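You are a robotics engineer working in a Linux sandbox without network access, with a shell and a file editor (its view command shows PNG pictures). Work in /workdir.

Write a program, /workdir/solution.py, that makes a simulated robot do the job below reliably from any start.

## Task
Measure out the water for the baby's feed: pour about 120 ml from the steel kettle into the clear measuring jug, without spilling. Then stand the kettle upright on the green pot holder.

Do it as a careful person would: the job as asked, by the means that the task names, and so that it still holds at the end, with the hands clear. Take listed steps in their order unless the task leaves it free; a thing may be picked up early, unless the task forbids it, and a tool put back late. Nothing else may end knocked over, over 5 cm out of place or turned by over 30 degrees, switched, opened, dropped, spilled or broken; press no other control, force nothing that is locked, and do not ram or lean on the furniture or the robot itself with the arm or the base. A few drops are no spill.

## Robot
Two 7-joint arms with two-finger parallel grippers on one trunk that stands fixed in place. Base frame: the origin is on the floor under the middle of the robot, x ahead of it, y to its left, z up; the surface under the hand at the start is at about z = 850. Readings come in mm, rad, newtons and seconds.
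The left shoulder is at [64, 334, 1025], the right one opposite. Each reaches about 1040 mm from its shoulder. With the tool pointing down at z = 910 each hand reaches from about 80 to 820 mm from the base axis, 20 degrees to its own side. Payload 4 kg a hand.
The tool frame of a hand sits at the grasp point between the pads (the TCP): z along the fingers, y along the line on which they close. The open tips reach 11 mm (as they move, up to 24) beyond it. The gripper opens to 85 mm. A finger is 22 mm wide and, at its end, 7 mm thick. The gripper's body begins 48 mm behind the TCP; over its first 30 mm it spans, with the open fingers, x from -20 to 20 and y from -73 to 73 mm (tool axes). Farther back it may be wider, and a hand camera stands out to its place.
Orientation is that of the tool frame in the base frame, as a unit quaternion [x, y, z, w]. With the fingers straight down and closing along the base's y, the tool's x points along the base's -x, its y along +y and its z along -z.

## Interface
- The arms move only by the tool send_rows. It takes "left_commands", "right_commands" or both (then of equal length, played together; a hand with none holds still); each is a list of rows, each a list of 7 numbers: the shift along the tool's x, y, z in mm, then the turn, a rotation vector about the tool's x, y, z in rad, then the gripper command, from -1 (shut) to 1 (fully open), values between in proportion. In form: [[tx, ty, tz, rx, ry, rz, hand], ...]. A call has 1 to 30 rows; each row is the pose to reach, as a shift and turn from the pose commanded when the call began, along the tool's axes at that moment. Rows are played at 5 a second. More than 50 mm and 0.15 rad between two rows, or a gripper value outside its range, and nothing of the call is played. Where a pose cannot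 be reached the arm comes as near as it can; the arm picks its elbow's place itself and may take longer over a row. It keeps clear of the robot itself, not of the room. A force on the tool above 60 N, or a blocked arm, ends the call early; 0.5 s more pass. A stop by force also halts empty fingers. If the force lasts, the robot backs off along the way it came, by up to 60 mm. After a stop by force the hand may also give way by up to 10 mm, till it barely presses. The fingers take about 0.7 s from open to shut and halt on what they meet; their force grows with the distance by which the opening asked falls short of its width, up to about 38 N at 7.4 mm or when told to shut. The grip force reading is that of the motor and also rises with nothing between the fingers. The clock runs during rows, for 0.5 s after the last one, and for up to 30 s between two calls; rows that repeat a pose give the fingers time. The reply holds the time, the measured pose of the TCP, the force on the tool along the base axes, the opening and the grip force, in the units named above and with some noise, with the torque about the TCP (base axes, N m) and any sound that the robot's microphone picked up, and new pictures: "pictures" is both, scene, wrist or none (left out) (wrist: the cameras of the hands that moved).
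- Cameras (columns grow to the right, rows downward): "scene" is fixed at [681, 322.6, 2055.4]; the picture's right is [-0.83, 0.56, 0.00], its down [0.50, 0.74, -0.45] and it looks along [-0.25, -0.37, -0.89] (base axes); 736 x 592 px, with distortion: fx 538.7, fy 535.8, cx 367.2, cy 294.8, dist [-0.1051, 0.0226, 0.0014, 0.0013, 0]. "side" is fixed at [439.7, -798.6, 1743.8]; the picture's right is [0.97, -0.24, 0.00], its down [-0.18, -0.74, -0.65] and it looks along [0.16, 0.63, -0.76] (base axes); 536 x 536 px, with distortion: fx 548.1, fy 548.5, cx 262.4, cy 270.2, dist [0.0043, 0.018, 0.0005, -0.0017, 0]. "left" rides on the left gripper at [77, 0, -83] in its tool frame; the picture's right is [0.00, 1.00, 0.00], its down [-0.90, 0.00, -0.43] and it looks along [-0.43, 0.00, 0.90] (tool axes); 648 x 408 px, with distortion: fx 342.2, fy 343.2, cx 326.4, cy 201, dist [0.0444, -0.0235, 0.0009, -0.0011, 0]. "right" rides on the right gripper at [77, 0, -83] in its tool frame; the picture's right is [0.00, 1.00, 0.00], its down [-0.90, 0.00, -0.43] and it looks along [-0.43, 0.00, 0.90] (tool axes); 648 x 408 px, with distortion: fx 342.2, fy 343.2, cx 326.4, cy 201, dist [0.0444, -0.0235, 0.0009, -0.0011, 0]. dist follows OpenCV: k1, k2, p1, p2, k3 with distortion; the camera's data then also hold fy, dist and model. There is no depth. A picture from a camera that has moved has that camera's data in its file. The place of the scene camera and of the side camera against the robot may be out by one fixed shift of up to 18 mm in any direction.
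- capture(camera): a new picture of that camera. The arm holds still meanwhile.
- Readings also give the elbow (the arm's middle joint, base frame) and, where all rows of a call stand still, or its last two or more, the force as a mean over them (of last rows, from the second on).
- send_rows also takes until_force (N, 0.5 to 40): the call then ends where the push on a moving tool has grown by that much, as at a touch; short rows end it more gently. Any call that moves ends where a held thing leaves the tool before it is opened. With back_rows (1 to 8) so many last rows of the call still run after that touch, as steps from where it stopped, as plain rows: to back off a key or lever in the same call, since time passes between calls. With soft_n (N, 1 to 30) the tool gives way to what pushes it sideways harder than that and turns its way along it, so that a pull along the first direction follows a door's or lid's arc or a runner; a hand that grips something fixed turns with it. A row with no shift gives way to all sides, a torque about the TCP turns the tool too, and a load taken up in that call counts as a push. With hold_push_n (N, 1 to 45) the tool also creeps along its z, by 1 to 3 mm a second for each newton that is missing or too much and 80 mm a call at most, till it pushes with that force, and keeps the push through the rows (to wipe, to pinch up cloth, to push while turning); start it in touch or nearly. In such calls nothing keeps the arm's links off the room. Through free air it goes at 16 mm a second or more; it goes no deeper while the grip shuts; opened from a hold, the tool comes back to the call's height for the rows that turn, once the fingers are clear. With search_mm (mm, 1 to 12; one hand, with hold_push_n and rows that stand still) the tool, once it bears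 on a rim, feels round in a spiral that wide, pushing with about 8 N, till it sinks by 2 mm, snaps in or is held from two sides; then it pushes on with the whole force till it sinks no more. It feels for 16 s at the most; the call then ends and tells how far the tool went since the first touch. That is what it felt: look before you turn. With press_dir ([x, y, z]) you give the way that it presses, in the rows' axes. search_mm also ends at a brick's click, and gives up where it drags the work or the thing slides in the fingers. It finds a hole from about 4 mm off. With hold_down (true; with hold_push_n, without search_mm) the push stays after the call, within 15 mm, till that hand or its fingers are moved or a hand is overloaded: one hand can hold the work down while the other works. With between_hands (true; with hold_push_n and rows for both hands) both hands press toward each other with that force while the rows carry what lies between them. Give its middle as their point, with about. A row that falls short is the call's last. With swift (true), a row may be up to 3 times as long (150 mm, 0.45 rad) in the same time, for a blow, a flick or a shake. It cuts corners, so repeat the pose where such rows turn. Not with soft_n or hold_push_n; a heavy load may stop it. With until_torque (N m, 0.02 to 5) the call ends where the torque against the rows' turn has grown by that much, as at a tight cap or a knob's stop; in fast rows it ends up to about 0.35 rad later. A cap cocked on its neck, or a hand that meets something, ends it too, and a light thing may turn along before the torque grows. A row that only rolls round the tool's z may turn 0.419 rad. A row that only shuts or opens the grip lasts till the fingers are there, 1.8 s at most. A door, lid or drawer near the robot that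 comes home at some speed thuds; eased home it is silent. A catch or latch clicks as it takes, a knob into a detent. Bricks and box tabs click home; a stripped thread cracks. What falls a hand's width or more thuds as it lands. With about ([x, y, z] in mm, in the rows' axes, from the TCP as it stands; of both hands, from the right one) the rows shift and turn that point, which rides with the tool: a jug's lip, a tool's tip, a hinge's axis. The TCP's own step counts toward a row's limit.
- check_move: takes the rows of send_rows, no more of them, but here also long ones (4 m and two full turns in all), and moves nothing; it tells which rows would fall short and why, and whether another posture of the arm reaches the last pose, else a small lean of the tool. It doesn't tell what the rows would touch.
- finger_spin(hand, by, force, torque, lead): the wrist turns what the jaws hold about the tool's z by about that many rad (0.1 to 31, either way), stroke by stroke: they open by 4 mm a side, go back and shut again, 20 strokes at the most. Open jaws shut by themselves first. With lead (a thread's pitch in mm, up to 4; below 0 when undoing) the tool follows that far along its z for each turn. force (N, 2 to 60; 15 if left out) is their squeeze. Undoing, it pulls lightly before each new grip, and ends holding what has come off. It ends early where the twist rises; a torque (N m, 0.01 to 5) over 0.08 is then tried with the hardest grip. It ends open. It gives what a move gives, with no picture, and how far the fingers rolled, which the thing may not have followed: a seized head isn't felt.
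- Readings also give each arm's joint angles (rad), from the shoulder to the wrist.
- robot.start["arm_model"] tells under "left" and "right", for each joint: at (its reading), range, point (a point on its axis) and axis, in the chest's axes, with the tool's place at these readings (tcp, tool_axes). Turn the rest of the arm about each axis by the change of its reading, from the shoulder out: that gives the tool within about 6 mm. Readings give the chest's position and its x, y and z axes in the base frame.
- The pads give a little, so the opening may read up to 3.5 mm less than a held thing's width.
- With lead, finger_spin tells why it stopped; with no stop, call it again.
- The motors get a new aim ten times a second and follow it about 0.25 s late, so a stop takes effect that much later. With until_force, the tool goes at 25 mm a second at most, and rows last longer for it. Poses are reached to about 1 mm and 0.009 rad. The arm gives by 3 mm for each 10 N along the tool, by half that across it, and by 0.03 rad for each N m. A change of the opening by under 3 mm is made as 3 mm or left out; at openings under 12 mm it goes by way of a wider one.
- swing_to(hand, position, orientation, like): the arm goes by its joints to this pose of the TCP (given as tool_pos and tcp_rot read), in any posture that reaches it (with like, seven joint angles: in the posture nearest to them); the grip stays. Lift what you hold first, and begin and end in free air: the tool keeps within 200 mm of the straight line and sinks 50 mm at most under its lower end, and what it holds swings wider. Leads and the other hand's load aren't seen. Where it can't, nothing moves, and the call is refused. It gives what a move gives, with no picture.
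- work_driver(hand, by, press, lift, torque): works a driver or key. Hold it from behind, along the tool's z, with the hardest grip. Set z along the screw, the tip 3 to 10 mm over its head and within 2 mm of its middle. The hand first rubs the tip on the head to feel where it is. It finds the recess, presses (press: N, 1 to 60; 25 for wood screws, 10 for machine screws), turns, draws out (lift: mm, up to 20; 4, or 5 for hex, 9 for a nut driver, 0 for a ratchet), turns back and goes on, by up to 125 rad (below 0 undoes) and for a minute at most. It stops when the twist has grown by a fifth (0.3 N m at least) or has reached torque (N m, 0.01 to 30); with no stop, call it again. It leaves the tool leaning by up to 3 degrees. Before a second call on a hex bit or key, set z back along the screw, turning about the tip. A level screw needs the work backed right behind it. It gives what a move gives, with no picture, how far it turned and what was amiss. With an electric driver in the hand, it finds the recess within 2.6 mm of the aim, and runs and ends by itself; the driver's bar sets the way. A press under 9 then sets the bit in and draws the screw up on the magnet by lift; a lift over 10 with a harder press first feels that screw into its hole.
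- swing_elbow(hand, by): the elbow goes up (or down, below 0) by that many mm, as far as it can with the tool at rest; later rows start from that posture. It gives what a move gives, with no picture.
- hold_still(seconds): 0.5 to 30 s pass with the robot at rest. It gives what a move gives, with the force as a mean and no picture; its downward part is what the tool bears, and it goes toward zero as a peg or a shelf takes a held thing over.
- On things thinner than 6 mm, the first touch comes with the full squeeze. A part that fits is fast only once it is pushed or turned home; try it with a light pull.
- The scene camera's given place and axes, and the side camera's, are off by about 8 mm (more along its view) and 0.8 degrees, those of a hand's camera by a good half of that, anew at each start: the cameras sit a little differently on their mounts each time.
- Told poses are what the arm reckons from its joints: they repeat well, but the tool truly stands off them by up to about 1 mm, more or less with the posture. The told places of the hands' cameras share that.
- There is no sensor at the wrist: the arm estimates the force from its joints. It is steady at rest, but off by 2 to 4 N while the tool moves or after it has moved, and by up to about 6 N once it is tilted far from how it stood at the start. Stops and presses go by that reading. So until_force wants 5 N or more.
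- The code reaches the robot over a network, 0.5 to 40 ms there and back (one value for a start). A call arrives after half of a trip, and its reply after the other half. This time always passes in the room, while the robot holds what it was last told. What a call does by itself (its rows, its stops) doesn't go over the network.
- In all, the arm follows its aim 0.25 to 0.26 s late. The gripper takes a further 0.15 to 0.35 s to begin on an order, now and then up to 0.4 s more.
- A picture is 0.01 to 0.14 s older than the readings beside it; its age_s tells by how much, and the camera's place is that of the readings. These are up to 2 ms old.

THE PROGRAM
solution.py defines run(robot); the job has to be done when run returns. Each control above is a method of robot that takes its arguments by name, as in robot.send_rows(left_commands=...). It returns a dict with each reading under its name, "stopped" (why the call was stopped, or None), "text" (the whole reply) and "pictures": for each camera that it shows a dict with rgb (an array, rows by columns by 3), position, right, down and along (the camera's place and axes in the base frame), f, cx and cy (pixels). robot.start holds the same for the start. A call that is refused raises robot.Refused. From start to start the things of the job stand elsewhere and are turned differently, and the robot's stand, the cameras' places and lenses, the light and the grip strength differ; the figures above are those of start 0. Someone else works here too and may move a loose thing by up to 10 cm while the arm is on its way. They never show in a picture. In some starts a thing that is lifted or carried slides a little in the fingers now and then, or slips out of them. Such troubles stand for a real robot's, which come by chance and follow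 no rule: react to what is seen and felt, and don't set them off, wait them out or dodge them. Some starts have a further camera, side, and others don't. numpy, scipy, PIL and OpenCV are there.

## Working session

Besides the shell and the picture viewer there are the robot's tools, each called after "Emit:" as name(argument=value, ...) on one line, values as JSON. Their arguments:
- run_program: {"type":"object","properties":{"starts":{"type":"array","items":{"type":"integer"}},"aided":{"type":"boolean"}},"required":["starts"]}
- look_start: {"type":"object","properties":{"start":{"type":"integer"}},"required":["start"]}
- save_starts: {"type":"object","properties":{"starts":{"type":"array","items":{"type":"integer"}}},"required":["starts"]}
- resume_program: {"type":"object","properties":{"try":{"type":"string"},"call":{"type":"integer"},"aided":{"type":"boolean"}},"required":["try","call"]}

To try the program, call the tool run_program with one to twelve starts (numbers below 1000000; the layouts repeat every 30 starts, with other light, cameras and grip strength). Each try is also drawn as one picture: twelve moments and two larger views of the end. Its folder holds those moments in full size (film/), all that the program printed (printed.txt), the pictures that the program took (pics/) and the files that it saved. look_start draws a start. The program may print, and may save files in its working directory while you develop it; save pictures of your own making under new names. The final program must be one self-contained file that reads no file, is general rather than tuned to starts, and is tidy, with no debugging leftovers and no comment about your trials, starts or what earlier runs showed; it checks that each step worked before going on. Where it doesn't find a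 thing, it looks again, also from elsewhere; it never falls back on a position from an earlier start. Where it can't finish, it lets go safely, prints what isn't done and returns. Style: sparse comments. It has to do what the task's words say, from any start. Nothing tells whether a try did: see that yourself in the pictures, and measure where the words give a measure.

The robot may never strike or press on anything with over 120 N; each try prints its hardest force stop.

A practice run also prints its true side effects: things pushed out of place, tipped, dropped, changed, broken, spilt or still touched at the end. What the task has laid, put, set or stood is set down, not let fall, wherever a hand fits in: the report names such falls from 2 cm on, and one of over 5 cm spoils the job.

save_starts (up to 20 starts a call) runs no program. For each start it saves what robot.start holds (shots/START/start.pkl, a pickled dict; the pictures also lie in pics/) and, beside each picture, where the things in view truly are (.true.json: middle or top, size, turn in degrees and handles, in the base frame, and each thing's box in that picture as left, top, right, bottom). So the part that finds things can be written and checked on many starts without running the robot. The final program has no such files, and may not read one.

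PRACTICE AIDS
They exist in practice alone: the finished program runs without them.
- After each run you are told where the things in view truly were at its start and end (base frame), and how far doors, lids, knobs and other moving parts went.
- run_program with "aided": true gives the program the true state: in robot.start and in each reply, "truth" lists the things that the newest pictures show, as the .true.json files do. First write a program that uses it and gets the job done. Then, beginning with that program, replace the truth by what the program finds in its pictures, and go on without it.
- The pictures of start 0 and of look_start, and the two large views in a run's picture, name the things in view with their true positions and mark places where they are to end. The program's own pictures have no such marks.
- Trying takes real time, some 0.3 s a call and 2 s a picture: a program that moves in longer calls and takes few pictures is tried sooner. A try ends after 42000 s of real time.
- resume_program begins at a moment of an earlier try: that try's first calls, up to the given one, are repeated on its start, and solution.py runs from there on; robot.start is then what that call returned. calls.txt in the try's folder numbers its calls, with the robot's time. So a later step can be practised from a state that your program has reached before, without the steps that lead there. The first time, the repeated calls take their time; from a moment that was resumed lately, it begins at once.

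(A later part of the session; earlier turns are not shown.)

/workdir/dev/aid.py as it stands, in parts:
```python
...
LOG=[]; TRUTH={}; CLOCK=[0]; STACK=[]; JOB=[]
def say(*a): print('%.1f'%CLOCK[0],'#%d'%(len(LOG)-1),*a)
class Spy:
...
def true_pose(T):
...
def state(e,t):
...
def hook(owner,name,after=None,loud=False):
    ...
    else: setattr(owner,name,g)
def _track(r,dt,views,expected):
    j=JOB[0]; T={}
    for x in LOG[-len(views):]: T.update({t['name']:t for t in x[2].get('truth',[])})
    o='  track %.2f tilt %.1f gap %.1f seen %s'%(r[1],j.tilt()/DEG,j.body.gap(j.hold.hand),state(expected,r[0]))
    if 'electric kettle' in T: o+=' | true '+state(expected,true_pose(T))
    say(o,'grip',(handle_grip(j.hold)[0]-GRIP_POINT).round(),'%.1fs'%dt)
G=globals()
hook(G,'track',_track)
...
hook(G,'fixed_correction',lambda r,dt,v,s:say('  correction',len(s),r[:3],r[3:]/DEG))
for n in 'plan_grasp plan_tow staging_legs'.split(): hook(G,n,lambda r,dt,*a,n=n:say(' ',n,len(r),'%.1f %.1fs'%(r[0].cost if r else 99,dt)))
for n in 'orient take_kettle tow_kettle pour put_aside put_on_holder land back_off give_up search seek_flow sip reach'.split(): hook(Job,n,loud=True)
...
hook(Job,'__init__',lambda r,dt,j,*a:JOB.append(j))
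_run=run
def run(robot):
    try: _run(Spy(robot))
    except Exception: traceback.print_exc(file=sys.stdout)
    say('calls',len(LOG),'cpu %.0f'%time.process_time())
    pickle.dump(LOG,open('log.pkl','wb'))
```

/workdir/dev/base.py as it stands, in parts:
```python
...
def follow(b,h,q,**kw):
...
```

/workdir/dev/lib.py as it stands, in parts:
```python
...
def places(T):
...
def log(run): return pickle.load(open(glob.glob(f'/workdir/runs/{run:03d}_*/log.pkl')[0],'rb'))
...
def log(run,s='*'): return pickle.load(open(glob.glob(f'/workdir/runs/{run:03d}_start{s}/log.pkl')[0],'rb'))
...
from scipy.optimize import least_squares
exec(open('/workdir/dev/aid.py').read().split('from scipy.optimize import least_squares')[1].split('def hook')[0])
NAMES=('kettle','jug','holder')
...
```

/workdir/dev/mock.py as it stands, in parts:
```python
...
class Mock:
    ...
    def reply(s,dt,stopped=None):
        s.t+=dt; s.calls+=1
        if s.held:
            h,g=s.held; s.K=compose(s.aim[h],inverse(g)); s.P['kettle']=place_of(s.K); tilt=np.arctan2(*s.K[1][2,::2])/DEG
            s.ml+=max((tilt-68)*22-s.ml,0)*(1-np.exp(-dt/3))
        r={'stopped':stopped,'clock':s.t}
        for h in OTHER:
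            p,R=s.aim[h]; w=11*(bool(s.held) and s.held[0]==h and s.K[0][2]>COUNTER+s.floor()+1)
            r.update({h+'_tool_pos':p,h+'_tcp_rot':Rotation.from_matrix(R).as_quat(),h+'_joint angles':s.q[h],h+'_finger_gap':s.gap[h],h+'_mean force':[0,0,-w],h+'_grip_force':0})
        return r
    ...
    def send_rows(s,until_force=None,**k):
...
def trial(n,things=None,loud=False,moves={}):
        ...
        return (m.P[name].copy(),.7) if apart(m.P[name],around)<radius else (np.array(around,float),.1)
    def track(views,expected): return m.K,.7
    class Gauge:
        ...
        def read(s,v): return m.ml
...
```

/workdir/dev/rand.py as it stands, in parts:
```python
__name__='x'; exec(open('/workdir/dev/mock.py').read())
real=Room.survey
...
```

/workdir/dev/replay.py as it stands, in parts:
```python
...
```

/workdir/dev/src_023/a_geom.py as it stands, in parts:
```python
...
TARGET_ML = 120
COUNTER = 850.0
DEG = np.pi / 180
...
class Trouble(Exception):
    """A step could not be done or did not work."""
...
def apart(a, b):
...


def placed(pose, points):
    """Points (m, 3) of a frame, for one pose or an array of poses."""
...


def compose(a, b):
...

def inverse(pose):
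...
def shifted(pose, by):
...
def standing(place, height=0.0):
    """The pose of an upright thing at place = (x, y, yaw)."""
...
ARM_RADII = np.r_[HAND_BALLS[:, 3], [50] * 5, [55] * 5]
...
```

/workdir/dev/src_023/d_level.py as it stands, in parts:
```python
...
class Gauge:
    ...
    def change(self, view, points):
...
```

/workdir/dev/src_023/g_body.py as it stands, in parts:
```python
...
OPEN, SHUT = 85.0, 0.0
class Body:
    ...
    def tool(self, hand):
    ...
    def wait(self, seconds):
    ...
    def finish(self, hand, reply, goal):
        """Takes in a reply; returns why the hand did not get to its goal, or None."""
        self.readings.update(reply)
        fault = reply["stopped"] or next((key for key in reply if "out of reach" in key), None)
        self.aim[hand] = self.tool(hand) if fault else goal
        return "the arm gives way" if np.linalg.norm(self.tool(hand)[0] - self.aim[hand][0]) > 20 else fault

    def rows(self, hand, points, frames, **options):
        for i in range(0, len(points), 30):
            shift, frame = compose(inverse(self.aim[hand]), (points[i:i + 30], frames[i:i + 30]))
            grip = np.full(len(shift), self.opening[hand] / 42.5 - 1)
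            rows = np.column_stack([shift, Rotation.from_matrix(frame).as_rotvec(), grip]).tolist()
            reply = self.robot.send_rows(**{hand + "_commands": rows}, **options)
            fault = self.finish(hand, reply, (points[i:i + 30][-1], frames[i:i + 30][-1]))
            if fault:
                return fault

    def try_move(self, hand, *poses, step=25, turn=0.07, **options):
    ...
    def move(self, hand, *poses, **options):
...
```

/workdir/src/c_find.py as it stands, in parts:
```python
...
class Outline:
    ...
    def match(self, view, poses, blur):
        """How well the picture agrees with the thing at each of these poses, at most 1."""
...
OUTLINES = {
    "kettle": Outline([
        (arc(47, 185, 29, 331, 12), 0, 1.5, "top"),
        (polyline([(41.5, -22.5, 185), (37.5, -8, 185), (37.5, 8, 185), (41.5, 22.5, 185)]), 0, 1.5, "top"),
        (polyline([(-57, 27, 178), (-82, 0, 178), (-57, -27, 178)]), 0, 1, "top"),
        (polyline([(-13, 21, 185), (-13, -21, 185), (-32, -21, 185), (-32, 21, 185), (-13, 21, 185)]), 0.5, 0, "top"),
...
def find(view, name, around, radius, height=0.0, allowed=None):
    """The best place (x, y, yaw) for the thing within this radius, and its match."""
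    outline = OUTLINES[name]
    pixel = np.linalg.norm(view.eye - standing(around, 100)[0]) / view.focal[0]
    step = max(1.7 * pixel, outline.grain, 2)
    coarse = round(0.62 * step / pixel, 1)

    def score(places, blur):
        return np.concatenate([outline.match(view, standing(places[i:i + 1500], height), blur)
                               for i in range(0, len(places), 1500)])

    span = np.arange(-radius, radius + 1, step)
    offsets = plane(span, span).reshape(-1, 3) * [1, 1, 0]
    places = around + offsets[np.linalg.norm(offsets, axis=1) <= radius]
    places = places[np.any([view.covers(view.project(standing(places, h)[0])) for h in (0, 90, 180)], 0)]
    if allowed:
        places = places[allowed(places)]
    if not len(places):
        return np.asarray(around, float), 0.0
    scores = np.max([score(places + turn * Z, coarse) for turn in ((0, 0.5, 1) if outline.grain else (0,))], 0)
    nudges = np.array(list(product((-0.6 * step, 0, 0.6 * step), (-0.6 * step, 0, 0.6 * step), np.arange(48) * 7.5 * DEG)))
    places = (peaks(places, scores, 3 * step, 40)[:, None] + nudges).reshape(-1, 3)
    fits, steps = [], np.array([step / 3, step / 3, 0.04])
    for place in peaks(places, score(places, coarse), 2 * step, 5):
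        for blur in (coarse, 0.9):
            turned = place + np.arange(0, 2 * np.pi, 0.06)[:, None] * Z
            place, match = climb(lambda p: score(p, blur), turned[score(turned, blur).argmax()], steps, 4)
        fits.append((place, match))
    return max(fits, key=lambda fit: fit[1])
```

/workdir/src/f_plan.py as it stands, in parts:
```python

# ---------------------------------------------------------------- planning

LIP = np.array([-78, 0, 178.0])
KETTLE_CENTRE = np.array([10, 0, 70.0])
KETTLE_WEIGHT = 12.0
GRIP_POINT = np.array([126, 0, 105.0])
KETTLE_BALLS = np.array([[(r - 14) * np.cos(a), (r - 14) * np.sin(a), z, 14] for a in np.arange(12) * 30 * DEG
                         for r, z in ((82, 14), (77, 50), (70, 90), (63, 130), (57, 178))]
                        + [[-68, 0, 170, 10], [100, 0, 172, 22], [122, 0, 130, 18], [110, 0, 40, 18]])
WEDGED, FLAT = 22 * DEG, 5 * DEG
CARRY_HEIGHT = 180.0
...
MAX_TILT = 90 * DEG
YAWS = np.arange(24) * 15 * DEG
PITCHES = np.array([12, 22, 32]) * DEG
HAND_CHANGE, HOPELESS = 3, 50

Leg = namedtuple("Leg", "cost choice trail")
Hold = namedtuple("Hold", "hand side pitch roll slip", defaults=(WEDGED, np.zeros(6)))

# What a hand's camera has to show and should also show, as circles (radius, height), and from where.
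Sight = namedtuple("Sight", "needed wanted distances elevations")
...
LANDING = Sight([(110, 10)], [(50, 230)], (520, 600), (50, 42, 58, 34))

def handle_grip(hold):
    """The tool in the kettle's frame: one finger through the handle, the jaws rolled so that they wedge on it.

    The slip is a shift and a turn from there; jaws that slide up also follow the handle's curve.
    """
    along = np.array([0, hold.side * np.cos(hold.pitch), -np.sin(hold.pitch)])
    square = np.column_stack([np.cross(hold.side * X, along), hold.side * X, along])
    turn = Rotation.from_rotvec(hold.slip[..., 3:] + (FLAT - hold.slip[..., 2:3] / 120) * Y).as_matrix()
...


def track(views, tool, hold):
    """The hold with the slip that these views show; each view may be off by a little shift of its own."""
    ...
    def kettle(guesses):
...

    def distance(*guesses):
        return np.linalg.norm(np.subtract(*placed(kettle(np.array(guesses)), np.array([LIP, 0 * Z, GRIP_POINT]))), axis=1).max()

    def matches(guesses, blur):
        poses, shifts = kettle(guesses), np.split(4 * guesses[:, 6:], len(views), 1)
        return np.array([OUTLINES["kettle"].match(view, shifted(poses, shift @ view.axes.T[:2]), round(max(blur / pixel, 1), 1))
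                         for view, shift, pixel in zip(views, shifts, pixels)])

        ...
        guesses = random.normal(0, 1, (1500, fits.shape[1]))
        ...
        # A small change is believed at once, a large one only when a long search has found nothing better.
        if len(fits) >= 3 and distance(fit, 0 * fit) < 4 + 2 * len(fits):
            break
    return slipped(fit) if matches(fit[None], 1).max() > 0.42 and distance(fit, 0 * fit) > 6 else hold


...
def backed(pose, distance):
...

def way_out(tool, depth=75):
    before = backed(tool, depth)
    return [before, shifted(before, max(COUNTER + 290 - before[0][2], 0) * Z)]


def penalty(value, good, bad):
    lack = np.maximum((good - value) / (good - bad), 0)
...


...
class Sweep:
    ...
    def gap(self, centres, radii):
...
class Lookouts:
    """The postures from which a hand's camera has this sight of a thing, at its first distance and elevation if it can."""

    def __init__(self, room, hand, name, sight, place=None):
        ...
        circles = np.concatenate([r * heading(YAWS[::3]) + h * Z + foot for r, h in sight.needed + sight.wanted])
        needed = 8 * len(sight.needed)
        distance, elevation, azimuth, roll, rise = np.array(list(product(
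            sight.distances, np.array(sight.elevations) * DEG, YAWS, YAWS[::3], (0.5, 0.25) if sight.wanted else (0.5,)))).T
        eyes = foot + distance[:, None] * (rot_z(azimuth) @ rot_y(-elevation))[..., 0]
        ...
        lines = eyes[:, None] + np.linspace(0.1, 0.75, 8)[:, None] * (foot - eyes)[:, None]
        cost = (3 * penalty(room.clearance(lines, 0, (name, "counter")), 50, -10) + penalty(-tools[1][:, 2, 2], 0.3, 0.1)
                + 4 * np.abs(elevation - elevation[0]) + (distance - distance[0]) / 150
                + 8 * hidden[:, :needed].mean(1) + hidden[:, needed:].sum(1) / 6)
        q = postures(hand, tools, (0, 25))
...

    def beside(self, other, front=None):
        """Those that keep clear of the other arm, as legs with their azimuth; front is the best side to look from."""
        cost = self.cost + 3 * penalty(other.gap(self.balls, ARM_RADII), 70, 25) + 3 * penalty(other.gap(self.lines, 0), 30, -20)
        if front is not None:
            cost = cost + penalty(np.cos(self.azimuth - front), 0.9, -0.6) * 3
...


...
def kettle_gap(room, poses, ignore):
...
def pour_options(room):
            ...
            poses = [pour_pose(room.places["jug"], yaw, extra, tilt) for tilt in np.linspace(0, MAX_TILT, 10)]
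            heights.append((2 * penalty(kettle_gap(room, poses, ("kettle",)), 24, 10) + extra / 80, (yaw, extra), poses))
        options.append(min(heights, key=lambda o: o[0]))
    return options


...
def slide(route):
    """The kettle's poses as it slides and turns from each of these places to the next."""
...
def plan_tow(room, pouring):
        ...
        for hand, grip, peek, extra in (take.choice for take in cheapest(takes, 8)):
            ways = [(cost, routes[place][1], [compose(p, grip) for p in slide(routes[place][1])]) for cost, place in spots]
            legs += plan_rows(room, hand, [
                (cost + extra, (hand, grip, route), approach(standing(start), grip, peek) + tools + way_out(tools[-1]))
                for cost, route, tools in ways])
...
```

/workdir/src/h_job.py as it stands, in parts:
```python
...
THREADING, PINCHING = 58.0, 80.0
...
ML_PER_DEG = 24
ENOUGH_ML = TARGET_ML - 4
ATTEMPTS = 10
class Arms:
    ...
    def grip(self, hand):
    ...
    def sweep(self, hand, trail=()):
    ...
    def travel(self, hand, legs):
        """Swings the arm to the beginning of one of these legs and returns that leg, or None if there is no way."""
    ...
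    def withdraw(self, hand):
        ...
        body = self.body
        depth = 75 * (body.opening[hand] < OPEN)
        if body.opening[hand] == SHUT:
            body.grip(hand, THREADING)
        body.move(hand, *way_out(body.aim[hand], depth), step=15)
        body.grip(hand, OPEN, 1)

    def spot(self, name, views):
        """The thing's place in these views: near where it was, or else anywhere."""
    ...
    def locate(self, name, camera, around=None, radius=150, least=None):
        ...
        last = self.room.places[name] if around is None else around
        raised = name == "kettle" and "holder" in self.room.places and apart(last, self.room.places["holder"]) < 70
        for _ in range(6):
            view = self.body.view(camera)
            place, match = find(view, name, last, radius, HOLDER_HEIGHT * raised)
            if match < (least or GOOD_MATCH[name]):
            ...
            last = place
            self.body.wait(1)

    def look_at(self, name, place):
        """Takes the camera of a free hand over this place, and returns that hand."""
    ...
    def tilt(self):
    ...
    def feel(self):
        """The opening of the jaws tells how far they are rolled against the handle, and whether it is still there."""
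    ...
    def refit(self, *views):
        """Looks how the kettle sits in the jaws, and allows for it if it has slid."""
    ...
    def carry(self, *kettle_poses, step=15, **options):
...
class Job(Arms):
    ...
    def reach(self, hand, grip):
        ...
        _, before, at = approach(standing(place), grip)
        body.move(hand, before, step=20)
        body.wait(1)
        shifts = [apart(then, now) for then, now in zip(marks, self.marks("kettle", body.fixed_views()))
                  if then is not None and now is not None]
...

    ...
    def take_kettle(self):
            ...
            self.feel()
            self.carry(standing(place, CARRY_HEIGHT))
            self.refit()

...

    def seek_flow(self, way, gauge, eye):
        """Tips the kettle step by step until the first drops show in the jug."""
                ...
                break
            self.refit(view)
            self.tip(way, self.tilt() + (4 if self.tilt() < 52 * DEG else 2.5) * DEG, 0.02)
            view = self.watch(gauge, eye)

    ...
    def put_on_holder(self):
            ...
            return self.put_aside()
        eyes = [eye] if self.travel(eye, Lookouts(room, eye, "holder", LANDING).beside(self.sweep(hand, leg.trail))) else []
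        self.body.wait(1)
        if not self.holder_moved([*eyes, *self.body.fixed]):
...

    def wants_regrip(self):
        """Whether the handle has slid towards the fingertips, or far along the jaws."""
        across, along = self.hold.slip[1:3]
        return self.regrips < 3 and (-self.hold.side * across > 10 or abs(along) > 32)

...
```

```bash
cd /workdir; for d in runs/02[013]_*; do awk -v d=$(basename $d) '/> /{last=$0} /MOVED/{print d, "|", last, "|", $0}' $d/printed.txt | cut -c1-190; done; python - <<'EOF'
import pickle
L=pickle.load(open('/workdir/runs/023_start79/log.pkl','rb'))
print(L[325][2]['text'][:300])
EOF
```

```text
020_start0 |  | 47.5 MOVED electric kettle [750.0, -325.0, 946.0] -14.0 [737.0, -342.0, 946.0] -53.0 send_rows
020_start0 |  | 191.0 MOVED pot holder [383.0, 315.0, 856.0] -155.0 [392.0, 314.0, 856.0] -156.0 send_rows
020_start15 |  | 186.3 MOVED electric kettle [771.0, -224.0, 963.0] -133.0 [780.0, -230.0, 957.0] -136.0 send_rows
020_start15 |  | 186.3 MOVED pot holder [804.0, -219.0, 856.0] 55.0 [797.0, -226.0, 856.0] 55.0 send_rows
020_start21 |  | 48.5 MOVED electric kettle [736.0, -333.0, 946.0] -7.0 [627.0, -133.0, 947.0] 33.0 send_rows
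020_start7 |  | 51.5 MOVED electric kettle [990.0, -351.0, 946.0] -143.0 [811.0, -425.0, 946.0] -132.0 send_rows
021_start36 | 65.4 #28 > reach right 80.0 | 85.8 #38 MOVED electric kettle [853.0, -172.0, 946.0] -24.0 [703.0, -184.0, 946.0] 73.0 send_rows
021_start38 | 252.4 #194 > take_kettle | 260.9 #195 MOVED mug [270.0, -1070.0, 897.0] 110.0 [140.0, -1050.0, 897.0] 60.0 swing_to
021_start55 | 131.8 #73 > reach right 80.0 | 151.0 #85 MOVED electric kettle [952.0, -193.0, 946.0] -121.0 [828.0, -235.0, 952.0] -153.0 send_rows
021_start55 | 178.5 #97 > reach right 80.0 | 196.4 #107 MOVED electric kettle [832.0, -240.0, 946.0] -164.0 [639.0, -199.0, 948.0] -148.0 send_rows
021_start55 | 329.5 #180 > back_off | 331.0 #180 MOVED electric kettle [362.0, -206.0, 195.0] 63.0 [158.0, -449.0, 61.0] -66.0 hold_still
021_start57 | 245.9 #199 > land 12.0 | 256.9 #209 MOVED pot holder [487.0, 286.0, 856.0] -12.0 [490.0, 295.0, 856.0] -12.0 send_rows
023_start71 | 91.1 #29 > reach right | 112.0 #39 MOVED electric kettle [807.0, -176.0, 946.0] 63.0 [619.0, -251.0, 946.0] 66.0 send_rows
023_start72 | 89.9 #30 > reach right | 109.5 #40 MOVED electric kettle [821.0, -346.0, 946.0] -19.0 [738.0, -339.0, 946.0] -68.0 send_rows
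023_start77 | 347.3 #217 > take_kettle | 358.1 #218 MOVED mug [270.0, -1120.0, 897.0] 110.0 [140.0, -1100.0, 897.0] 60.0 swing_to
023_start79 | 309.0 #185 > sip left | 527.0 #323 MOVED measuring jug [347.0, -522.0, 922.0] -137.0 [223.0, -228.0, 745.0] -90.0 send_rows
023_start79 | 309.0 #185 > sip left | 532.0 #324 MOVED electric kettle [456.0, -862.0, 953.0] -138.0 [523.0, -878.0, 911.0] -170.0 send_rows
023_start79 | 309.0 #185 > sip left | 532.0 #324 MOVED measuring jug [223.0, -228.0, 745.0] -90.0 [611.0, 764.0, 51.0] 179.0 send_rows
023_start85 | 88.1 #28 > reach right | 108.4 #38 MOVED electric kettle [951.0, -194.0, 946.0] -121.0 [841.0, -372.0, 946.0] -122.0 send_rows
023_start89 | 326.8 #205 > take_kettle | 338.1 #206 MOVED mug [270.0, -1170.0, 897.0] 110.0 [140.0, -1150.0, 897.0] 60.0 swing_to
clock: 532.0
left_tool_pos: [305.0, -238.3, 1039.5]
left_tcp_rot: [-0.314, 0.703, -0.569, -0.29]
left_wrist_force: [0.1, -0.7, 1.0]
left_moment: [0.39, -0.55, -0.39]
left_finger_gap: 85.2
left_grip_force: 0.0
left_joint angles: [0.302, 0.709, -0.698, 2.079, 0.895, -0.752, 0.611]
left_elbow: [320.1, 
```

```bash
cd /workdir; export OMP_NUM_THREADS=1; python - <<'EOF'
import pickle
L=pickle.load(open('/workdir/runs/023_start79/log.pkl','rb'))
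print([l for l in L[325][2]['text'].split('\n') if 'reach' in l])
def sub(f,*pairs):
    s=open(f).read()
    for a,b in zip(pairs[::2],pairs[1::2]):
        assert s.count(a)==1,(f,a,s.count(a)); s=s.replace(a,b)
    open(f,'w').write(s)
sub('src/h_job.py',
'''        body.move(hand, before, step=20)
        body.wait(1)
''','''        body.move(hand, before, step=20)
''',
'''            self.body.wait(1)
            self.feel()
            self.carry(standing(place, CARRY_HEIGHT))''','''            self.carry(standing(place, CARRY_HEIGHT))''',
'''else []
        self.body.wait(1)
''','''else []
''',
'''        depth = 75 * (body.opening[hand] < OPEN)
        if body.opening[hand] == SHUT:
            body.grip(hand, THREADING)
        body.move(hand, *way_out(body.aim[hand], depth), step=15)
''','''        if body.opening[hand] == SHUT:
            body.grip(hand, THREADING)
        if body.opening[hand] < OPEN and body.aim[hand][0][2] < COUNTER + 220:
            body.move(hand, backed(body.aim[hand], 75), step=15)
        body.try_move(hand, raised(body.aim[hand]), step=15)
''',
'ENOUGH_ML = TARGET_ML - 4','ENOUGH_ML = TARGET_ML - 7',
'''        raised = name == "kettle" and "holder" in self.room.places and apart(last, self.room.places["holder"]) < 70''',
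'''        on_holder = name == "kettle" and "holder" in self.room.places and apart(last, self.room.places["holder"]) < 70''',
'HOLDER_HEIGHT * raised','HOLDER_HEIGHT * on_holder',
'''    def seek_flow(self''','''    def follow(self, view):
        self.refit(view)
        if self.wants_regrip(17):
            raise Trouble("the handle is sliding out of the jaws")

    def seek_flow(self''',
'''                break
            self.refit(view)''','''                break
            self.follow(view)''',
'''                return
            self.refit(view)''','''                return
            self.follow(view)''',
'def wants_regrip(self):','def wants_regrip(self, limit=10):',
'across > 10 or abs(along) > 32','across > limit or abs(along) > 3 * limit',
)
sub('src/f_plan.py',
'''def way_out(tool, depth=75):
    before = backed(tool, depth)
    return [before, shifted(before, max(COUNTER + 290 - before[0][2], 0) * Z)]
''','''def raised(tool):
    return shifted(tool, max(COUNTER + 290 - tool[0][2], 0) * Z)


def way_out(tool):
    return [backed(tool, 75), raised(backed(tool, 75))]
''',
'- planning\n','- handling the kettle\n',
'''YAWS = np.arange(24) * 15 * DEG
PITCHES = np.array([12, 22, 32]) * DEG
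HAND_CHANGE, HOPELESS = 3, 50

Leg = namedtuple("Leg", "cost choice trail")
''','\n')
s=open('src/f_plan.py').read()
a=s.index("# What a hand's camera has to show"); b=s.index('def handle_grip'); sights=s[a:b]; s=s[:a]+'\n'+s[b:]
s=s.replace('def penalty(','''# ---------------------------------------------------------------- planning

YAWS = np.arange(24) * 15 * DEG
PITCHES = np.array([12, 22, 32]) * DEG
HAND_CHANGE, HOPELESS = 3, 50

Leg = namedtuple("Leg", "cost choice trail")

'''+sights+'def penalty(')
open('src/f_plan.py','w').write(s)
sub('src/g_body.py','''next((key for key in reply if "out of reach" in key), None)''','''("out of reach" if "out of reach" in reply["text"] else None)''',
'''            reply = self.robot.send_rows(**{hand + "_commands": rows}, **options)
''','''            try:
                reply = self.robot.send_rows(**{hand + "_commands": rows}, **options)
            except self.robot.Refused as refusal:
                raise Trouble(f"the {hand} hand's move was refused ({refusal})")
''')
sub('dev/mock.py',"'clock':s.t}","'clock':s.t,'text':''}","def track(views,expected): return m.K,.7","def track(views,tool,hold): return hold")
s=open('dev/aid.py').read()
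s=s.replace("def say(*a): print('%.1f'%CLOCK[0],'#%d'%(len(LOG)-1),*a)","NOTES=[]\ndef say(*a): NOTES.append(' '.join(map(str,('%.1f'%CLOCK[0],'#%d'%(len(LOG)-1),*a))))")
a=s.index('def _track'); b=s.index('G=globals()')
s=s[:a]+'''def _track(r,dt,views,tool,hold):
    j=JOB[0]; T={}
    for x in LOG[-len(views):]: T.update({t['name']:t for t in x[2].get('truth',[])})
    k=compose(tool,inverse(handle_grip(r)))
    o='  track%s tilt %.1f gap %.1f slip %s'%(' ' if r is hold else '*',j.tilt()/DEG,j.body.gap(j.hold.hand),(r.slip/np.repeat([1,DEG],3)).round().astype(int))
    if 'electric kettle' in T: o+=' | true '+state(k,true_pose(T))
    say(o,'%.1fs'%dt)
'''+s[b:]
s=s.replace("plan_grasp plan_tow staging_legs","plan_grasp plan_tow")
s=s.replace("    pickle.dump(LOG","    open('notes.txt','w').write('\\n'.join(NOTES)+'\\n')\n    pickle.dump(LOG")
s=s.replace("_run=run","hook(G,'attempt',lambda r,dt,*a:r and say('TROUBLE',r))\n_run=run")
open('dev/aid.py','w').write(s)
EOF
sh build.sh; awk 'length>120{print FILENAME":"FNR": "length}' src/*.py; (python dev/mock.py 0 8 19 > /tmp/ta.txt 2>&1 & python dev/mock.py 14 25 29 > /tmp/tb.txt 2>&1; wait); cat /tmp/ta.txt /tmp/tb.txt
```

```text
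['right hand out of reach, approached as far as the arm can: row 17 (row 17: joint 4, 5 at its end (1 is at the shoulder); short by 7.0 mm and 0.017 rad)']
src/c_find.py:127: 123
src/f_plan.py:44: 128
src/f_plan.py:48: 128
src/f_plan.py:157: 123
src/f_plan.py:164: 124
src/f_plan.py:173: 121
src/f_plan.py:189: 129
src/f_plan.py:263: 121
src/f_plan.py:368: 121
src/f_plan.py:413: 123
src/h_job.py:401: 124
The jug holds about 115 ml.
0 ml 115 off 0 t 181 calls 103 pics 101 cpu 33 take tow search take pour put_on_ho search
The jug holds about 117 ml.
8 ml 117 off 0 t 203 calls 113 pics 107 cpu 29 take pour put_on_ho put_aside search take put_on_ho search
The jug holds about 115 ml.
19 ml 115 off 0 t 162 calls 92 pics 95 cpu 22 take pour put_on_ho search
The jug holds about 117 ml.
14 ml 117 off 0 t 156 calls 89 pics 95 cpu 23 take pour put_on_ho search
The jug holds about 115 ml.
25 ml 115 off 0 t 234 calls 128 pics 113 cpu 47 take tow search take pour put_on_ho put_aside search take put_on_ho search
The jug holds about 117 ml.
29 ml 117 off 0 t 219 calls 121 pics 109 cpu 27 take pour put_on_ho put_aside search take put_on_ho search
```

```bash
cd /workdir; export OMP_NUM_THREADS=1; cat > dev/sub.py <<'EOF'
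def sub(f,*pairs):
    s=open(f).read()
    for a,b in zip(pairs[::2],pairs[1::2]):
        assert s.count(a)==1,(f,a,s.count(a)); s=s.replace(a,b)
    open(f,'w').write(s)
EOF
python - <<'EOF'
exec(open('dev/sub.py').read())
sub('src/c_find.py','''    nudges = np.array(list(product((-0.6 * step, 0, 0.6 * step), (-0.6 * step, 0, 0.6 * step), np.arange(48) * 7.5 * DEG)))''',
'''    nudges = np.array(list(product((-0.6, 0, 0.6), (-0.6, 0, 0.6), range(48)))) * [step, step, 7.5 * DEG]''')
sub('src/f_plan.py','''    def distance(*guesses):
        return np.linalg.norm(np.subtract(*placed(kettle(np.array(guesses)), np.array([LIP, 0 * Z, GRIP_POINT]))), axis=1).max()
''','''    def change(guess):
        now, before = placed(kettle(np.array([guess, 0 * guess])), np.array([LIP, (0, 0, 0), GRIP_POINT]))
        return np.linalg.norm(now - before, axis=1).max()
''',
'''        poses, shifts = kettle(guesses), np.split(4 * guesses[:, 6:], len(views), 1)
        return np.array([OUTLINES["kettle"].match(view,''','''        outline, poses, shifts = OUTLINES["kettle"], kettle(guesses), np.split(4 * guesses[:, 6:], len(views), 1)
        return np.array([outline.match(view,''',
'distance(fit, 0 * fit) < 4','change(fit) < 4','distance(fit, 0 * fit) > 6','change(fit) > 6',
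'''The postures from which a hand's camera has this sight of a thing, at its first distance and elevation if it can.''',
'''The postures from which a hand's camera has this sight of a thing; the first distance and elevation are best.''',
'''        needed = 8 * len(sight.needed)
''','''        needed, rises = 8 * len(sight.needed), (0.5, 0.25) if sight.wanted else (0.5,)
''','YAWS[::3], (0.5, 0.25) if sight.wanted else (0.5,)))).T','YAWS[::3], rises))).T',
'''50, -10) + penalty(-tools[1][:, 2, 2], 0.3, 0.1)
                + 4 * np.abs(elevation - elevation[0]) + (distance - distance[0]) / 150
''','''50, -10) + (distance - distance[0]) / 150
                + penalty(-tools[1][:, 2, 2], 0.3, 0.1) + 4 * np.abs(elevation - elevation[0])
''',
'''        cost = self.cost + 3 * penalty(other.gap(self.balls, ARM_RADII), 70, 25) + 3 * penalty(other.gap(self.lines, 0), 30, -20)
''','''        cost = (self.cost + 3 * penalty(other.gap(self.balls, ARM_RADII), 70, 25)
                + 3 * penalty(other.gap(self.lines, 0), 30, -20))
''',
'''            heights.append((2 * penalty(kettle_gap(room, poses, ("kettle",)), 24, 10) + extra / 80, (yaw, extra), poses))
''','''            cost = 2 * penalty(kettle_gap(room, poses, ("kettle",)), 24, 10) + extra / 80
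            heights.append((cost, (yaw, extra), poses))
''',
'''            ways = [(cost, routes[place][1], [compose(p, grip) for p in slide(routes[place][1])]) for cost, place in spots]
''','''            ways = [(cost, routes[place][1], [compose(p, grip) for p in slide(routes[place][1])])
                    for cost, place in spots]
''')
sub('src/h_job.py','''        eyes = [eye] if self.travel(eye, Lookouts(room, eye, "holder", LANDING).beside(self.sweep(hand, leg.trail))) else []
''','''        lookouts = Lookouts(room, eye, "holder", LANDING).beside(self.sweep(hand, leg.trail))
        eyes = [eye] if self.travel(eye, lookouts) else []
''')
EOF
sh build.sh; awk 'length>120{print FILENAME":"FNR": "length}' src/*.py; (python dev/mock.py 7 > /tmp/ta.txt 2>&1 & python dev/replay.py all 21/55 > /tmp/tb.txt 2>&1; wait); cat /tmp/ta.txt /tmp/tb.txt; sh build.sh dev/aid.py; python -c "import solution"
```

```text
src/f_plan.py:371: 121
The jug holds about 117 ml.
7 ml 117 off 0 t 247 calls 135 pics 113 cpu 48 take tow search take pour put_on_ho put_aside search take put_on_ho search
21/55 all 8 1.3s
```

Emit:
run_program(starts=[109,94,99,108,110,113,114,90,91,96,97,111], aided=false)

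```text
start 109: the program ran to its end; ended at 402 s after 265 calls; force stops 0; side effects: none; picture: runs/024_start109/film.png
truly, at the start (base frame, mm): electric kettle middle [604.0, -830.0, 946.0], turned 52.0 degrees; measuring jug middle [347.0, -522.0, 922.0], turned -137.0 degrees; pot holder middle [756.0, -106.0, 856.0], turned -178.0 degrees
truly, at the end (base frame, mm): electric kettle middle [749.0, -70.0, 956.0], turned 105.0 degrees; measuring jug middle [347.0, -522.0, 922.0], turned -137.0 degrees; pot holder middle [755.0, -111.0, 856.0], turned -178.0 degrees; baby bottle middle [618.0, -514.0, 896.0], turned -160.0 degrees; baby bottle hood middle [636.0, -596.0, 884.0], turned -115.0 degrees
truly, parts that move: kettle lid turns from 0 (shut) to 80 (open) degrees: -0 at the start, -0 to -0 on the way, -0 at the end; kettle switch turns from 0 (shut) to 12 (open) degrees: 0 at the start, 0 to 0 on the way, 0 at the end; right socket switch turns from -7 (shut) to 7 (open) degrees: -7 at the start, -7 to -7 on the way, -7 at the end; left socket switch turns from -7 (shut) to 7 (open) degrees: -7 at the start, -7 to -7 on the way, -7 at the end; sink light switch turns from -7 (shut) to 7 (open) degrees: -7 at the start, -7 to -7 on the way, -7 at the end; ceiling light switch turns from -7 (shut) to 7 (open) degrees: 7 at the start, 7 to 7 on the way, 7 at the end
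The jug holds about 122 ml.

start 94: the program ran to its end; ended at 340 s after 213 calls; force stops 0; side effects: none; picture: runs/024_start94/film.png
truly, at the start (base frame, mm): electric kettle middle [662.0, -254.0, 946.0], turned 74.0 degrees; measuring jug middle [562.0, 74.0, 922.0], turned -54.0 degrees; pot holder middle [548.0, 320.0, 856.0], turned -65.0 degrees; kitchen scale tare button middle [295.0, -684.0, 869.0], slid to -0.0 (shut 0.0, open 2.0); kitchen scale middle [350.0, -770.0, 859.0], turned 180.0 degrees
truly, at the end (base frame, mm): electric kettle middle [503.0, 311.0, 956.0], turned -179.0 degrees; measuring jug middle [562.0, 74.0, 922.0], turned -54.0 degrees; pot holder middle [551.0, 320.0, 856.0], turned -65.0 degrees; kitchen scale tare button middle [295.0, -684.0, 869.0], slid to -0.0 (shut 0.0, open 2.0); kettle switch middle [422.0, 310.0, 1046.0], turned to 0.0 degrees (shut 0.0, open 12.0); kitchen scale middle [350.0, -770.0, 859.0], turned 180.0 degrees; kettle lid middle [529.0, 311.0, 1045.0], turned to -0.0 degrees (shut 0.0, open 80.0); tea towel middle [69.0, -792.0, 869.0], its own corners [[34.0, -684.0, 851.0], [-34.0, -801.0, 851.0], [227.0, -794.0, 851.0], [127.0, -763.0, 873.0]], 20% lying open
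truly, parts that move: kitchen scale tare button slides from 0 (shut) to 2 (open) mm: -0 at the start, -0 to -0 on the way, -0 at the end; kettle switch turns from 0 (shut) to 12 (open) degrees: 0 at the start, 0 to 0 on the way, 0 at the end; kettle lid turns from 0 (shut) to 80 (open) degrees: -0 at the start, -0 to -0 on the way, -0 at the end
The jug holds about 124 ml.

start 99: the program ran to its end; ended at 552 s after 323 calls; force stops 0; side effects: none; picture: runs/024_start99/film.png
truly, at the start (base frame, mm): electric kettle middle [709.0, -273.0, 946.0], turned -162.0 degrees; measuring jug middle [579.0, 26.0, 922.0], turned 159.0 degrees; pot holder middle [633.0, 342.0, 856.0], turned -99.0 degrees; kitchen scale tare button middle [345.0, -784.0, 869.0], slid to -0.0 (shut 0.0, open 2.0); kettle switch middle [634.0, -298.0, 1038.0], turned to 0.0 degrees (shut 0.0, open 12.0)
truly, at the end (base frame, mm): electric kettle middle [625.0, 316.0, 957.0], turned -74.0 degrees; measuring jug middle [579.0, 26.0, 922.0], turned 159.0 degrees; pot holder middle [634.0, 341.0, 856.0], turned -98.0 degrees; kitchen scale tare button middle [345.0, -784.0, 869.0], slid to -0.0 (shut 0.0, open 2.0); kitchen scale middle [400.0, -870.0, 859.0], turned 180.0 degrees; kettle lid middle [617.0, 343.0, 1045.0], turned to -0.0 degrees (shut 0.0, open 80.0)
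truly, parts that move: kitchen scale tare button slides from 0 (shut) to 2 (open) mm: -0 at the start, -0 to -0 on the way, -0 at the end; kettle switch turns from 0 (shut) to 12 (open) degrees: 0 at the start, 0 to 0 on the way, 0 at the end; kettle lid turns from 0 (shut) to 80 (open) degrees: -0 at the start, -0 to -0 on the way, -0 at the end
The jug holds about 122 ml.

start 108: the program ran to its end; ended at 509 s after 307 calls; force stops 0; side effects: none; picture: runs/024_start108/film.png
truly, at the start (base frame, mm): electric kettle middle [727.0, -284.0, 946.0], turned -122.0 degrees; measuring jug middle [679.0, -31.0, 922.0], turned -117.0 degrees; pot holder middle [647.0, 366.0, 856.0], turned -42.0 degrees; kitchen scale tare button middle [395.0, -684.0, 869.0], slid to -0.0 (shut 0.0, open 2.0); kitchen scale middle [450.0, -770.0, 859.0], turned 180.0 degrees; tea towel middle [169.0, -792.0, 869.0], its own corners [[134.0, -684.0, 851.0], [66.0, -801.0, 851.0], [327.0, -794.0, 851.0], [227.0, -764.0, 873.0]], 20% lying open
truly, at the end (base frame, mm): electric kettle middle [659.0, 329.0, 957.0], turned -60.0 degrees; measuring jug middle [679.0, -31.0, 922.0], turned -117.0 degrees; pot holder middle [648.0, 368.0, 856.0], turned -42.0 degrees; kitchen scale tare button middle [395.0, -684.0, 869.0], slid to -0.0 (shut 0.0, open 2.0); kitchen scale middle [450.0, -770.0, 859.0], turned 180.0 degrees; tea towel middle [169.0, -792.0, 869.0], its own corners [[134.0, -684.0, 851.0], [66.0, -801.0, 851.0], [327.0, -794.0, 851.0], [227.0, -764.0, 873.0]], 20% lying open; timer dial middle [310.0, -950.0, 898.0], turned to 0.0 degrees (shut 0.0, open 355.0)
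truly, parts that move: kitchen scale tare button slides from 0 (shut) to 2 (open) mm: -0 at the start, -0 to -0 on the way, -0 at the end; timer dial turns from 0 (shut) to 355 (open) degrees: 0 at the start, 0 to 0 on the way, 0 at the end; kettle lid turns from 0 (shut) to 80 (open) degrees: -0 at the start, -0 to -0 on the way, -0 at the end; kettle switch turns from 0 (shut) to 12 (open) degrees: 0 at the start, 0 to 0 on the way, 0 at the end
The jug holds about 112 ml.

start 110: the program ran to its end; ended at 342 s after 218 calls; force stops 0; side effects: none; picture: runs/024_start110/film.png
truly, at the start (base frame, mm): electric kettle middle [699.0, -309.0, 946.0], turned 180.0 degrees; measuring jug middle [654.0, 39.0, 922.0], turned -177.0 degrees; pot holder middle [643.0, 254.0, 856.0], turned -116.0 degrees; kitchen scale tare button middle [395.0, -734.0, 869.0], slid to -0.0 (shut 0.0, open 2.0); kettle switch middle [619.0, -308.0, 1038.0], turned to 0.0 degrees (shut 0.0, open 12.0); kitchen scale middle [450.0, -820.0, 859.0], turned 180.0 degrees
truly, at the end (base frame, mm): electric kettle middle [603.0, 267.0, 956.0], turned 165.0 degrees; measuring jug middle [654.0, 39.0, 922.0], turned -177.0 degrees; pot holder middle [644.0, 254.0, 856.0], turned -116.0 degrees; kitchen scale tare button middle [395.0, -734.0, 869.0], slid to -0.0 (shut 0.0, open 2.0); kitchen scale middle [450.0, -820.0, 859.0], turned 180.0 degrees; kettle switch middle [524.0, 289.0, 1046.0], turned to 0.0 degrees (shut 0.0, open 12.0); tea towel middle [170.0, -842.0, 869.0], its own corners [[134.0, -734.0, 851.0], [66.0, -851.0, 851.0], [327.0, -844.0, 851.0], [227.0, -813.0, 873.0]], 20% lying open
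truly, parts that move: kitchen scale tare button slides from 0 (shut) to 2 (open) mm: -0 at the start, -0 to -0 on the way, -0 at the end; kettle switch turns from 0 (shut) to 12 (open) degrees: 0 at the start, 0 to 0 on the way, 0 at the end; kettle lid turns from 0 (shut) to 80 (open) degrees: -0 at the start, -0 to -0 on the way, -0 at the end
The jug holds about 117 ml.

start 113: the program ran to its end; ended at 427 s after 277 calls; force stops 0; side effects: none; picture: runs/024_start113/film.png
truly, at the start (base frame, mm): electric kettle middle [715.0, -220.0, 946.0], turned 170.0 degrees; measuring jug middle [629.0, 89.0, 922.0], turned 80.0 degrees; pot holder middle [613.0, 418.0, 856.0], turned 83.0 degrees; kitchen scale tare button middle [345.0, -684.0, 869.0], slid to -0.0 (shut 0.0, open 2.0); kitchen scale middle [400.0, -770.0, 859.0], turned 180.0 degrees
truly, at the end (base frame, mm): electric kettle middle [599.0, 397.0, 956.0], turned -151.0 degrees; measuring jug middle [629.0, 89.0, 922.0], turned 80.0 degrees; pot holder middle [613.0, 418.0, 856.0], turned 83.0 degrees; kitchen scale tare button middle [345.0, -684.0, 869.0], slid to -0.0 (shut 0.0, open 2.0); kettle switch middle [529.0, 356.0, 1047.0], turned to 0.0 degrees (shut 0.0, open 12.0); kitchen scale middle [400.0, -770.0, 859.0], turned 180.0 degrees; kettle lid middle [623.0, 407.0, 1045.0], turned to -0.0 degrees (shut 0.0, open 80.0); tea towel middle [119.0, -792.0, 869.0], its own corners [[84.0, -684.0, 851.0], [16.0, -801.0, 851.0], [277.0, -794.0, 851.0], [177.0, -764.0, 873.0]], 20% lying open; timer dial middle [260.0, -950.0, 898.0], turned to 0.0 degrees (shut 0.0, open 355.0)
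truly, parts that move: kitchen scale tare button slides from 0 (shut) to 2 (open) mm: -0 at the start, -0 to -0 on the way, -0 at the end; kettle switch turns from 0 (shut) to 12 (open) degrees: 0 at the start, 0 to 0 on the way, 0 at the end; kettle lid turns from 0 (shut) to 80 (open) degrees: -0 at the start, -0 to -0 on the way, -0 at the end; timer dial turns from 0 (shut) to 355 (open) degrees: 0 at the start, 0 to 0 on the way, 0 at the end
The jug holds about 122 ml.

start 114: the program ran to its end; ended at 338 s after 212 calls; force stops 0; side effects: none; picture: runs/024_start114/film.png
truly, at the start (base frame, mm): electric kettle middle [757.0, -334.0, 946.0], turned -120.0 degrees; measuring jug middle [369.0, -59.0, 922.0], turned -74.0 degrees; pot holder middle [409.0, 342.0, 856.0], turned -168.0 degrees; kitchen scale tare button middle [145.0, -734.0, 869.0], slid to -0.0 (shut 0.0, open 2.0); milk powder jar middle [615.0, 202.0, 897.0], turned -90.0 degrees; jar lid middle [582.0, 111.0, 857.0], turned -90.0 degrees; kitchen scale middle [200.0, -820.0, 859.0], turned 180.0 degrees; baby bottle middle [601.0, 23.0, 896.0], turned -115.0 degrees; measuring scoop middle [636.0, 199.0, 891.0], turned 179.0 degrees
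truly, at the end (base frame, mm): electric kettle middle [423.0, 332.0, 957.0], turned -45.0 degrees; measuring jug middle [369.0, -59.0, 922.0], turned -74.0 degrees; pot holder middle [409.0, 342.0, 856.0], turned -168.0 degrees; kettle lid middle [406.0, 352.0, 1045.0], turned to -0.0 degrees (shut 0.0, open 80.0); onion end middle [462.0, 760.0, 868.0], turned -20.0 degrees; kitchen scale tare button middle [145.0, -734.0, 869.0], slid to -0.0 (shut 0.0, open 2.0); kitchen scale middle [200.0, -820.0, 859.0], turned 180.0 degrees; kettle switch middle [482.0, 277.0, 1048.0], turned to 0.0 degrees (shut 0.0, open 12.0); lemon peel middle [545.0, 760.0, 868.0], turned -65.0 degrees; chopping board middle [518.0, 787.0, 856.0], turned -88.0 degrees
truly, parts that move: kitchen scale tare button slides from 0 (shut) to 2 (open) mm: -0 at the start, -0 to -0 on the way, -0 at the end; kettle lid turns from 0 (shut) to 80 (open) degrees: -0 at the start, -0 to -0 on the way, -0 at the end; kettle switch turns from 0 (shut) to 12 (open) degrees: 0 at the start, 0 to 0 on the way, 0 at the end; right socket switch turns from -7 (shut) to 7 (open) degrees: -7 at the start, -7 to -7 on the way, -7 at the end; left socket switch turns from -7 (shut) to 7 (open) degrees: -7 at the start, -7 to -7 on the way, -7 at the end
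The jug holds about 117 ml.

start 90: the program ran to its end; ended at 370 s after 231 calls; force stops 0; side effects: none; picture: runs/024_start90/film.png
truly, at the start (base frame, mm): electric kettle middle [749.0, -326.0, 946.0], turned -14.0 degrees; measuring jug middle [285.0, -294.0, 922.0], turned -98.0 degrees; pot holder middle [385.0, 315.0, 856.0], turned -155.0 degrees; milk powder jar middle [515.0, 102.0, 897.0], turned -90.0 degrees; measuring scoop middle [536.0, 99.0, 891.0], turned 179.0 degrees; jar lid middle [482.0, 11.0, 857.0], turned -90.0 degrees; baby bottle middle [500.0, -77.0, 896.0], turned -115.0 degrees; baby bottle hood middle [571.0, -122.0, 884.0], turned -70.0 degrees; teal teat ring middle [571.0, -122.0, 877.0], turned -70.0 degrees
truly, at the end (base frame, mm): electric kettle middle [395.0, 304.0, 957.0], turned -45.0 degrees; measuring jug middle [285.0, -294.0, 922.0], turned -98.0 degrees; pot holder middle [383.0, 315.0, 856.0], turned -155.0 degrees; onion end middle [362.0, 660.0, 868.0], turned -20.0 degrees; kettle lid middle [377.0, 325.0, 1045.0], turned to -0.0 degrees (shut 0.0, open 80.0); lemon peel middle [445.0, 660.0, 868.0], turned -65.0 degrees; chopping board middle [418.0, 687.0, 856.0], turned -88.0 degrees; kettle switch middle [452.0, 248.0, 1049.0], turned to 0.0 degrees (shut 0.0, open 12.0)
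truly, parts that move: sink light switch turns from -7 (shut) to 7 (open) degrees: -7 at the start, -7 to -7 on the way, -7 at the end; ceiling light switch turns from -7 (shut) to 7 (open) degrees: 7 at the start, 7 to 7 on the way, 7 at the end; kettle lid turns from 0 (shut) to 80 (open) degrees: -0 at the start, -0 to -0 on the way, -0 at the end; kettle switch turns from 0 (shut) to 12 (open) degrees: 0 at the start, 0 to 0 on the way, 0 at the end; right socket switch turns from -7 (shut) to 7 (open) degrees: -7 at the start, -7 to -7 on the way, -7 at the end; left socket switch turns from -7 (shut) to 7 (open) degrees: -7 at the start, -7 to -7 on the way, -7 at the end
The jug holds about 117 ml.

start 91: the program ran to its end; ended at 421 s after 265 calls; force stops 0; side effects: none; picture: runs/024_start91/film.png
truly, at the start (base frame, mm): electric kettle middle [869.0, -299.0, 946.0], turned -102.0 degrees; measuring jug middle [566.0, -147.0, 922.0], turned -150.0 degrees; pot holder middle [613.0, 480.0, 856.0], turned 128.0 degrees
truly, at the end (base frame, mm): electric kettle middle [641.0, 470.0, 956.0], turned -46.0 degrees; measuring jug middle [566.0, -147.0, 922.0], turned -150.0 degrees; pot holder middle [612.0, 482.0, 856.0], turned 129.0 degrees; kitchen scale tare button middle [345.0, -684.0, 869.0], slid to -0.0 (shut 0.0, open 2.0); kettle lid middle [623.0, 489.0, 1045.0], turned to -0.0 degrees (shut 0.0, open 80.0); kitchen scale middle [400.0, -770.0, 859.0], turned 180.0 degrees; tea towel middle [120.0, -792.0, 869.0], its own corners [[84.0, -684.0, 851.0], [16.0, -801.0, 851.0], [277.0, -794.0, 851.0], [177.0, -763.0, 873.0]], 20% lying open; timer dial middle [260.0, -950.0, 898.0], turned to 0.0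 degrees (shut 0.0, open 355.0)
truly, parts that move: kitchen scale tare button slides from 0 (shut) to 2 (open) mm: -0 at the start, -0 to -0 on the way, -0 at the end; timer dial turns from 0 (shut) to 355 (open) degrees: 0 at the start, 0 to 0 on the way, 0 at the end; kettle lid turns from 0 (shut) to 80 (open) degrees: -0 at the start, -0 to -0 on the way, -0 at the end; kettle switch turns from 0 (shut) to 12 (open) degrees: 0 at the start, 0 to 0 on the way, 0 at the end
The jug holds about 121 ml.

start 96: the program ran to its end; ended at 380 s after 234 calls; force stops 0; side effects: none; picture: runs/024_start96/film.png
truly, at the start (base frame, mm): electric kettle middle [854.0, -172.0, 946.0], turned -23.0 degrees; measuring jug middle [622.0, 94.0, 922.0], turned 26.0 degrees; pot holder middle [567.0, 331.0, 856.0], turned -3.0 degrees; kitchen scale tare button middle [345.0, -684.0, 869.0], slid to -0.0 (shut 0.0, open 2.0); kitchen scale middle [400.0, -770.0, 859.0], turned 180.0 degrees
truly, at the end (base frame, mm): electric kettle middle [582.0, 343.0, 957.0], turned 60.0 degrees; measuring jug middle [622.0, 94.0, 922.0], turned 26.0 degrees; pot holder middle [569.0, 332.0, 856.0], turned -4.0 degrees; kitchen scale tare button middle [345.0, -684.0, 869.0], slid to -0.0 (shut 0.0, open 2.0); kitchen scale middle [400.0, -770.0, 859.0], turned 180.0 degrees; kettle switch middle [621.0, 411.0, 1050.0], turned to 0.0 degrees (shut 0.0, open 12.0); tea towel middle [119.0, -792.0, 869.0], its own corners [[84.0, -684.0, 851.0], [16.0, -801.0, 851.0], [277.0, -794.0, 851.0], [177.0, -764.0, 873.0]], 20% lying open; kettle lid middle [567.0, 319.0, 1045.0], turned to -0.0 degrees (shut 0.0, open 80.0); timer dial middle [260.0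, -950.0, 898.0], turned to 0.0 degrees (shut 0.0, open 355.0)
truly, parts that move: kitchen scale tare button slides from 0 (shut) to 2 (open) mm: -0 at the start, -0 to -0 on the way, -0 at the end; timer dial turns from 0 (shut) to 355 (open) degrees: 0 at the start, 0 to 0 on the way, 0 at the end; kettle lid turns from 0 (shut) to 80 (open) degrees: -0 at the start, -0 to -0 on the way, -0 at the end; kettle switch turns from 0 (shut) to 12 (open) degrees: 0 at the start, 0 to 0 on the way, 0 at the end
The jug holds about 116 ml.

start 97: the program ran to its end; ended at 561 s after 332 calls; force stops 0; side effects: none; picture: runs/024_start97/film.png
truly, at the start (base frame, mm): electric kettle middle [991.0, -351.0, 946.0], turned -143.0 degrees; measuring jug middle [591.0, -192.0, 922.0], turned -106.0 degrees; pot holder middle [586.0, 401.0, 856.0], turned 159.0 degrees
truly, at the end (base frame, mm): electric kettle middle [614.0, 395.0, 956.0], turned -44.0 degrees; measuring jug middle [591.0, -192.0, 922.0], turned -106.0 degrees; pot holder middle [583.0, 405.0, 856.0], turned 159.0 degrees; kitchen scale tare button middle [345.0, -734.0, 869.0], slid to -0.0 (shut 0.0, open 2.0); kettle lid middle [596.0, 414.0, 1045.0], turned to -0.0 degrees (shut 0.0, open 80.0); kitchen scale middle [400.0, -820.0, 859.0], turned 180.0 degrees; tea towel middle [119.0, -842.0, 869.0], its own corners [[84.0, -734.0, 851.0], [16.0, -851.0, 851.0], [277.0, -844.0, 851.0], [177.0, -814.0, 873.0]], 20% lying open
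truly, parts that move: kitchen scale tare button slides from 0 (shut) to 2 (open) mm: -0 at the start, -0 to -0 on the way, -0 at the end; kettle switch turns from 0 (shut) to 12 (open) degrees: 0 at the start, 0 to 0 on the way, 0 at the end; kettle lid turns from 0 (shut) to 80 (open) degrees: -0 at the start, -0 to -0 on the way, -0 at the end
The jug holds about 119 ml.

start 111: the program ran to its end; ended at 401 s after 247 calls; force stops 0; side effects: none; picture: runs/024_start111/film.png
truly, at the start (base frame, mm): electric kettle middle [736.0, -333.0, 946.0], turned -7.0 degrees; measuring jug middle [468.0, 56.0, 922.0], turned 89.0 degrees; pot holder middle [535.0, 379.0, 856.0], turned 98.0 degrees; kitchen scale tare button middle [245.0, -634.0, 869.0], slid to -0.0 (shut 0.0, open 2.0); kitchen scale middle [300.0, -720.0, 859.0], turned 180.0 degrees
truly, at the end (base frame, mm): electric kettle middle [574.0, 387.0, 956.0], turned 31.0 degrees; measuring jug middle [468.0, 56.0, 922.0], turned 89.0 degrees; pot holder middle [534.0, 375.0, 856.0], turned 98.0 degrees; kitchen scale tare button middle [245.0, -634.0, 869.0], slid to -0.0 (shut 0.0, open 2.0); kitchen scale middle [300.0, -720.0, 859.0], turned 180.0 degrees; kettle lid middle [552.0, 373.0, 1045.0], turned to -0.0 degrees (shut 0.0, open 80.0); kettle switch middle [645.0, 427.0, 1047.0], turned to 0.0 degrees (shut 0.0, open 12.0); timer dial middle [160.0, -900.0, 898.0], turned to 0.0 degrees (shut 0.0, open 355.0)
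truly, parts that move: kitchen scale tare button slides from 0 (shut) to 2 (open) mm: -0 at the start, -0 to -0 on the way, -0 at the end; timer dial turns from 0 (shut) to 355 (open) degrees: 0 at the start, 0 to 0 on the way, 0 at the end; kettle lid turns from 0 (shut) to 80 (open) degrees: -0 at the start, -0 to -0 on the way, -0 at the end; kettle switch turns from 0 (shut) to 12 (open) degrees: 0 at the start, 0 to 0 on the way, 0 at the end; right socket switch turns from -7 (shut) to 7 (open) degrees: -7 at the start, -7 to -7 on the way, -7 at the end; left socket switch turns from -7 (shut) to 7 (open) degrees: -7 at the start, -7 to -7 on the way, -7 at the end
The jug holds about 124 ml.
```

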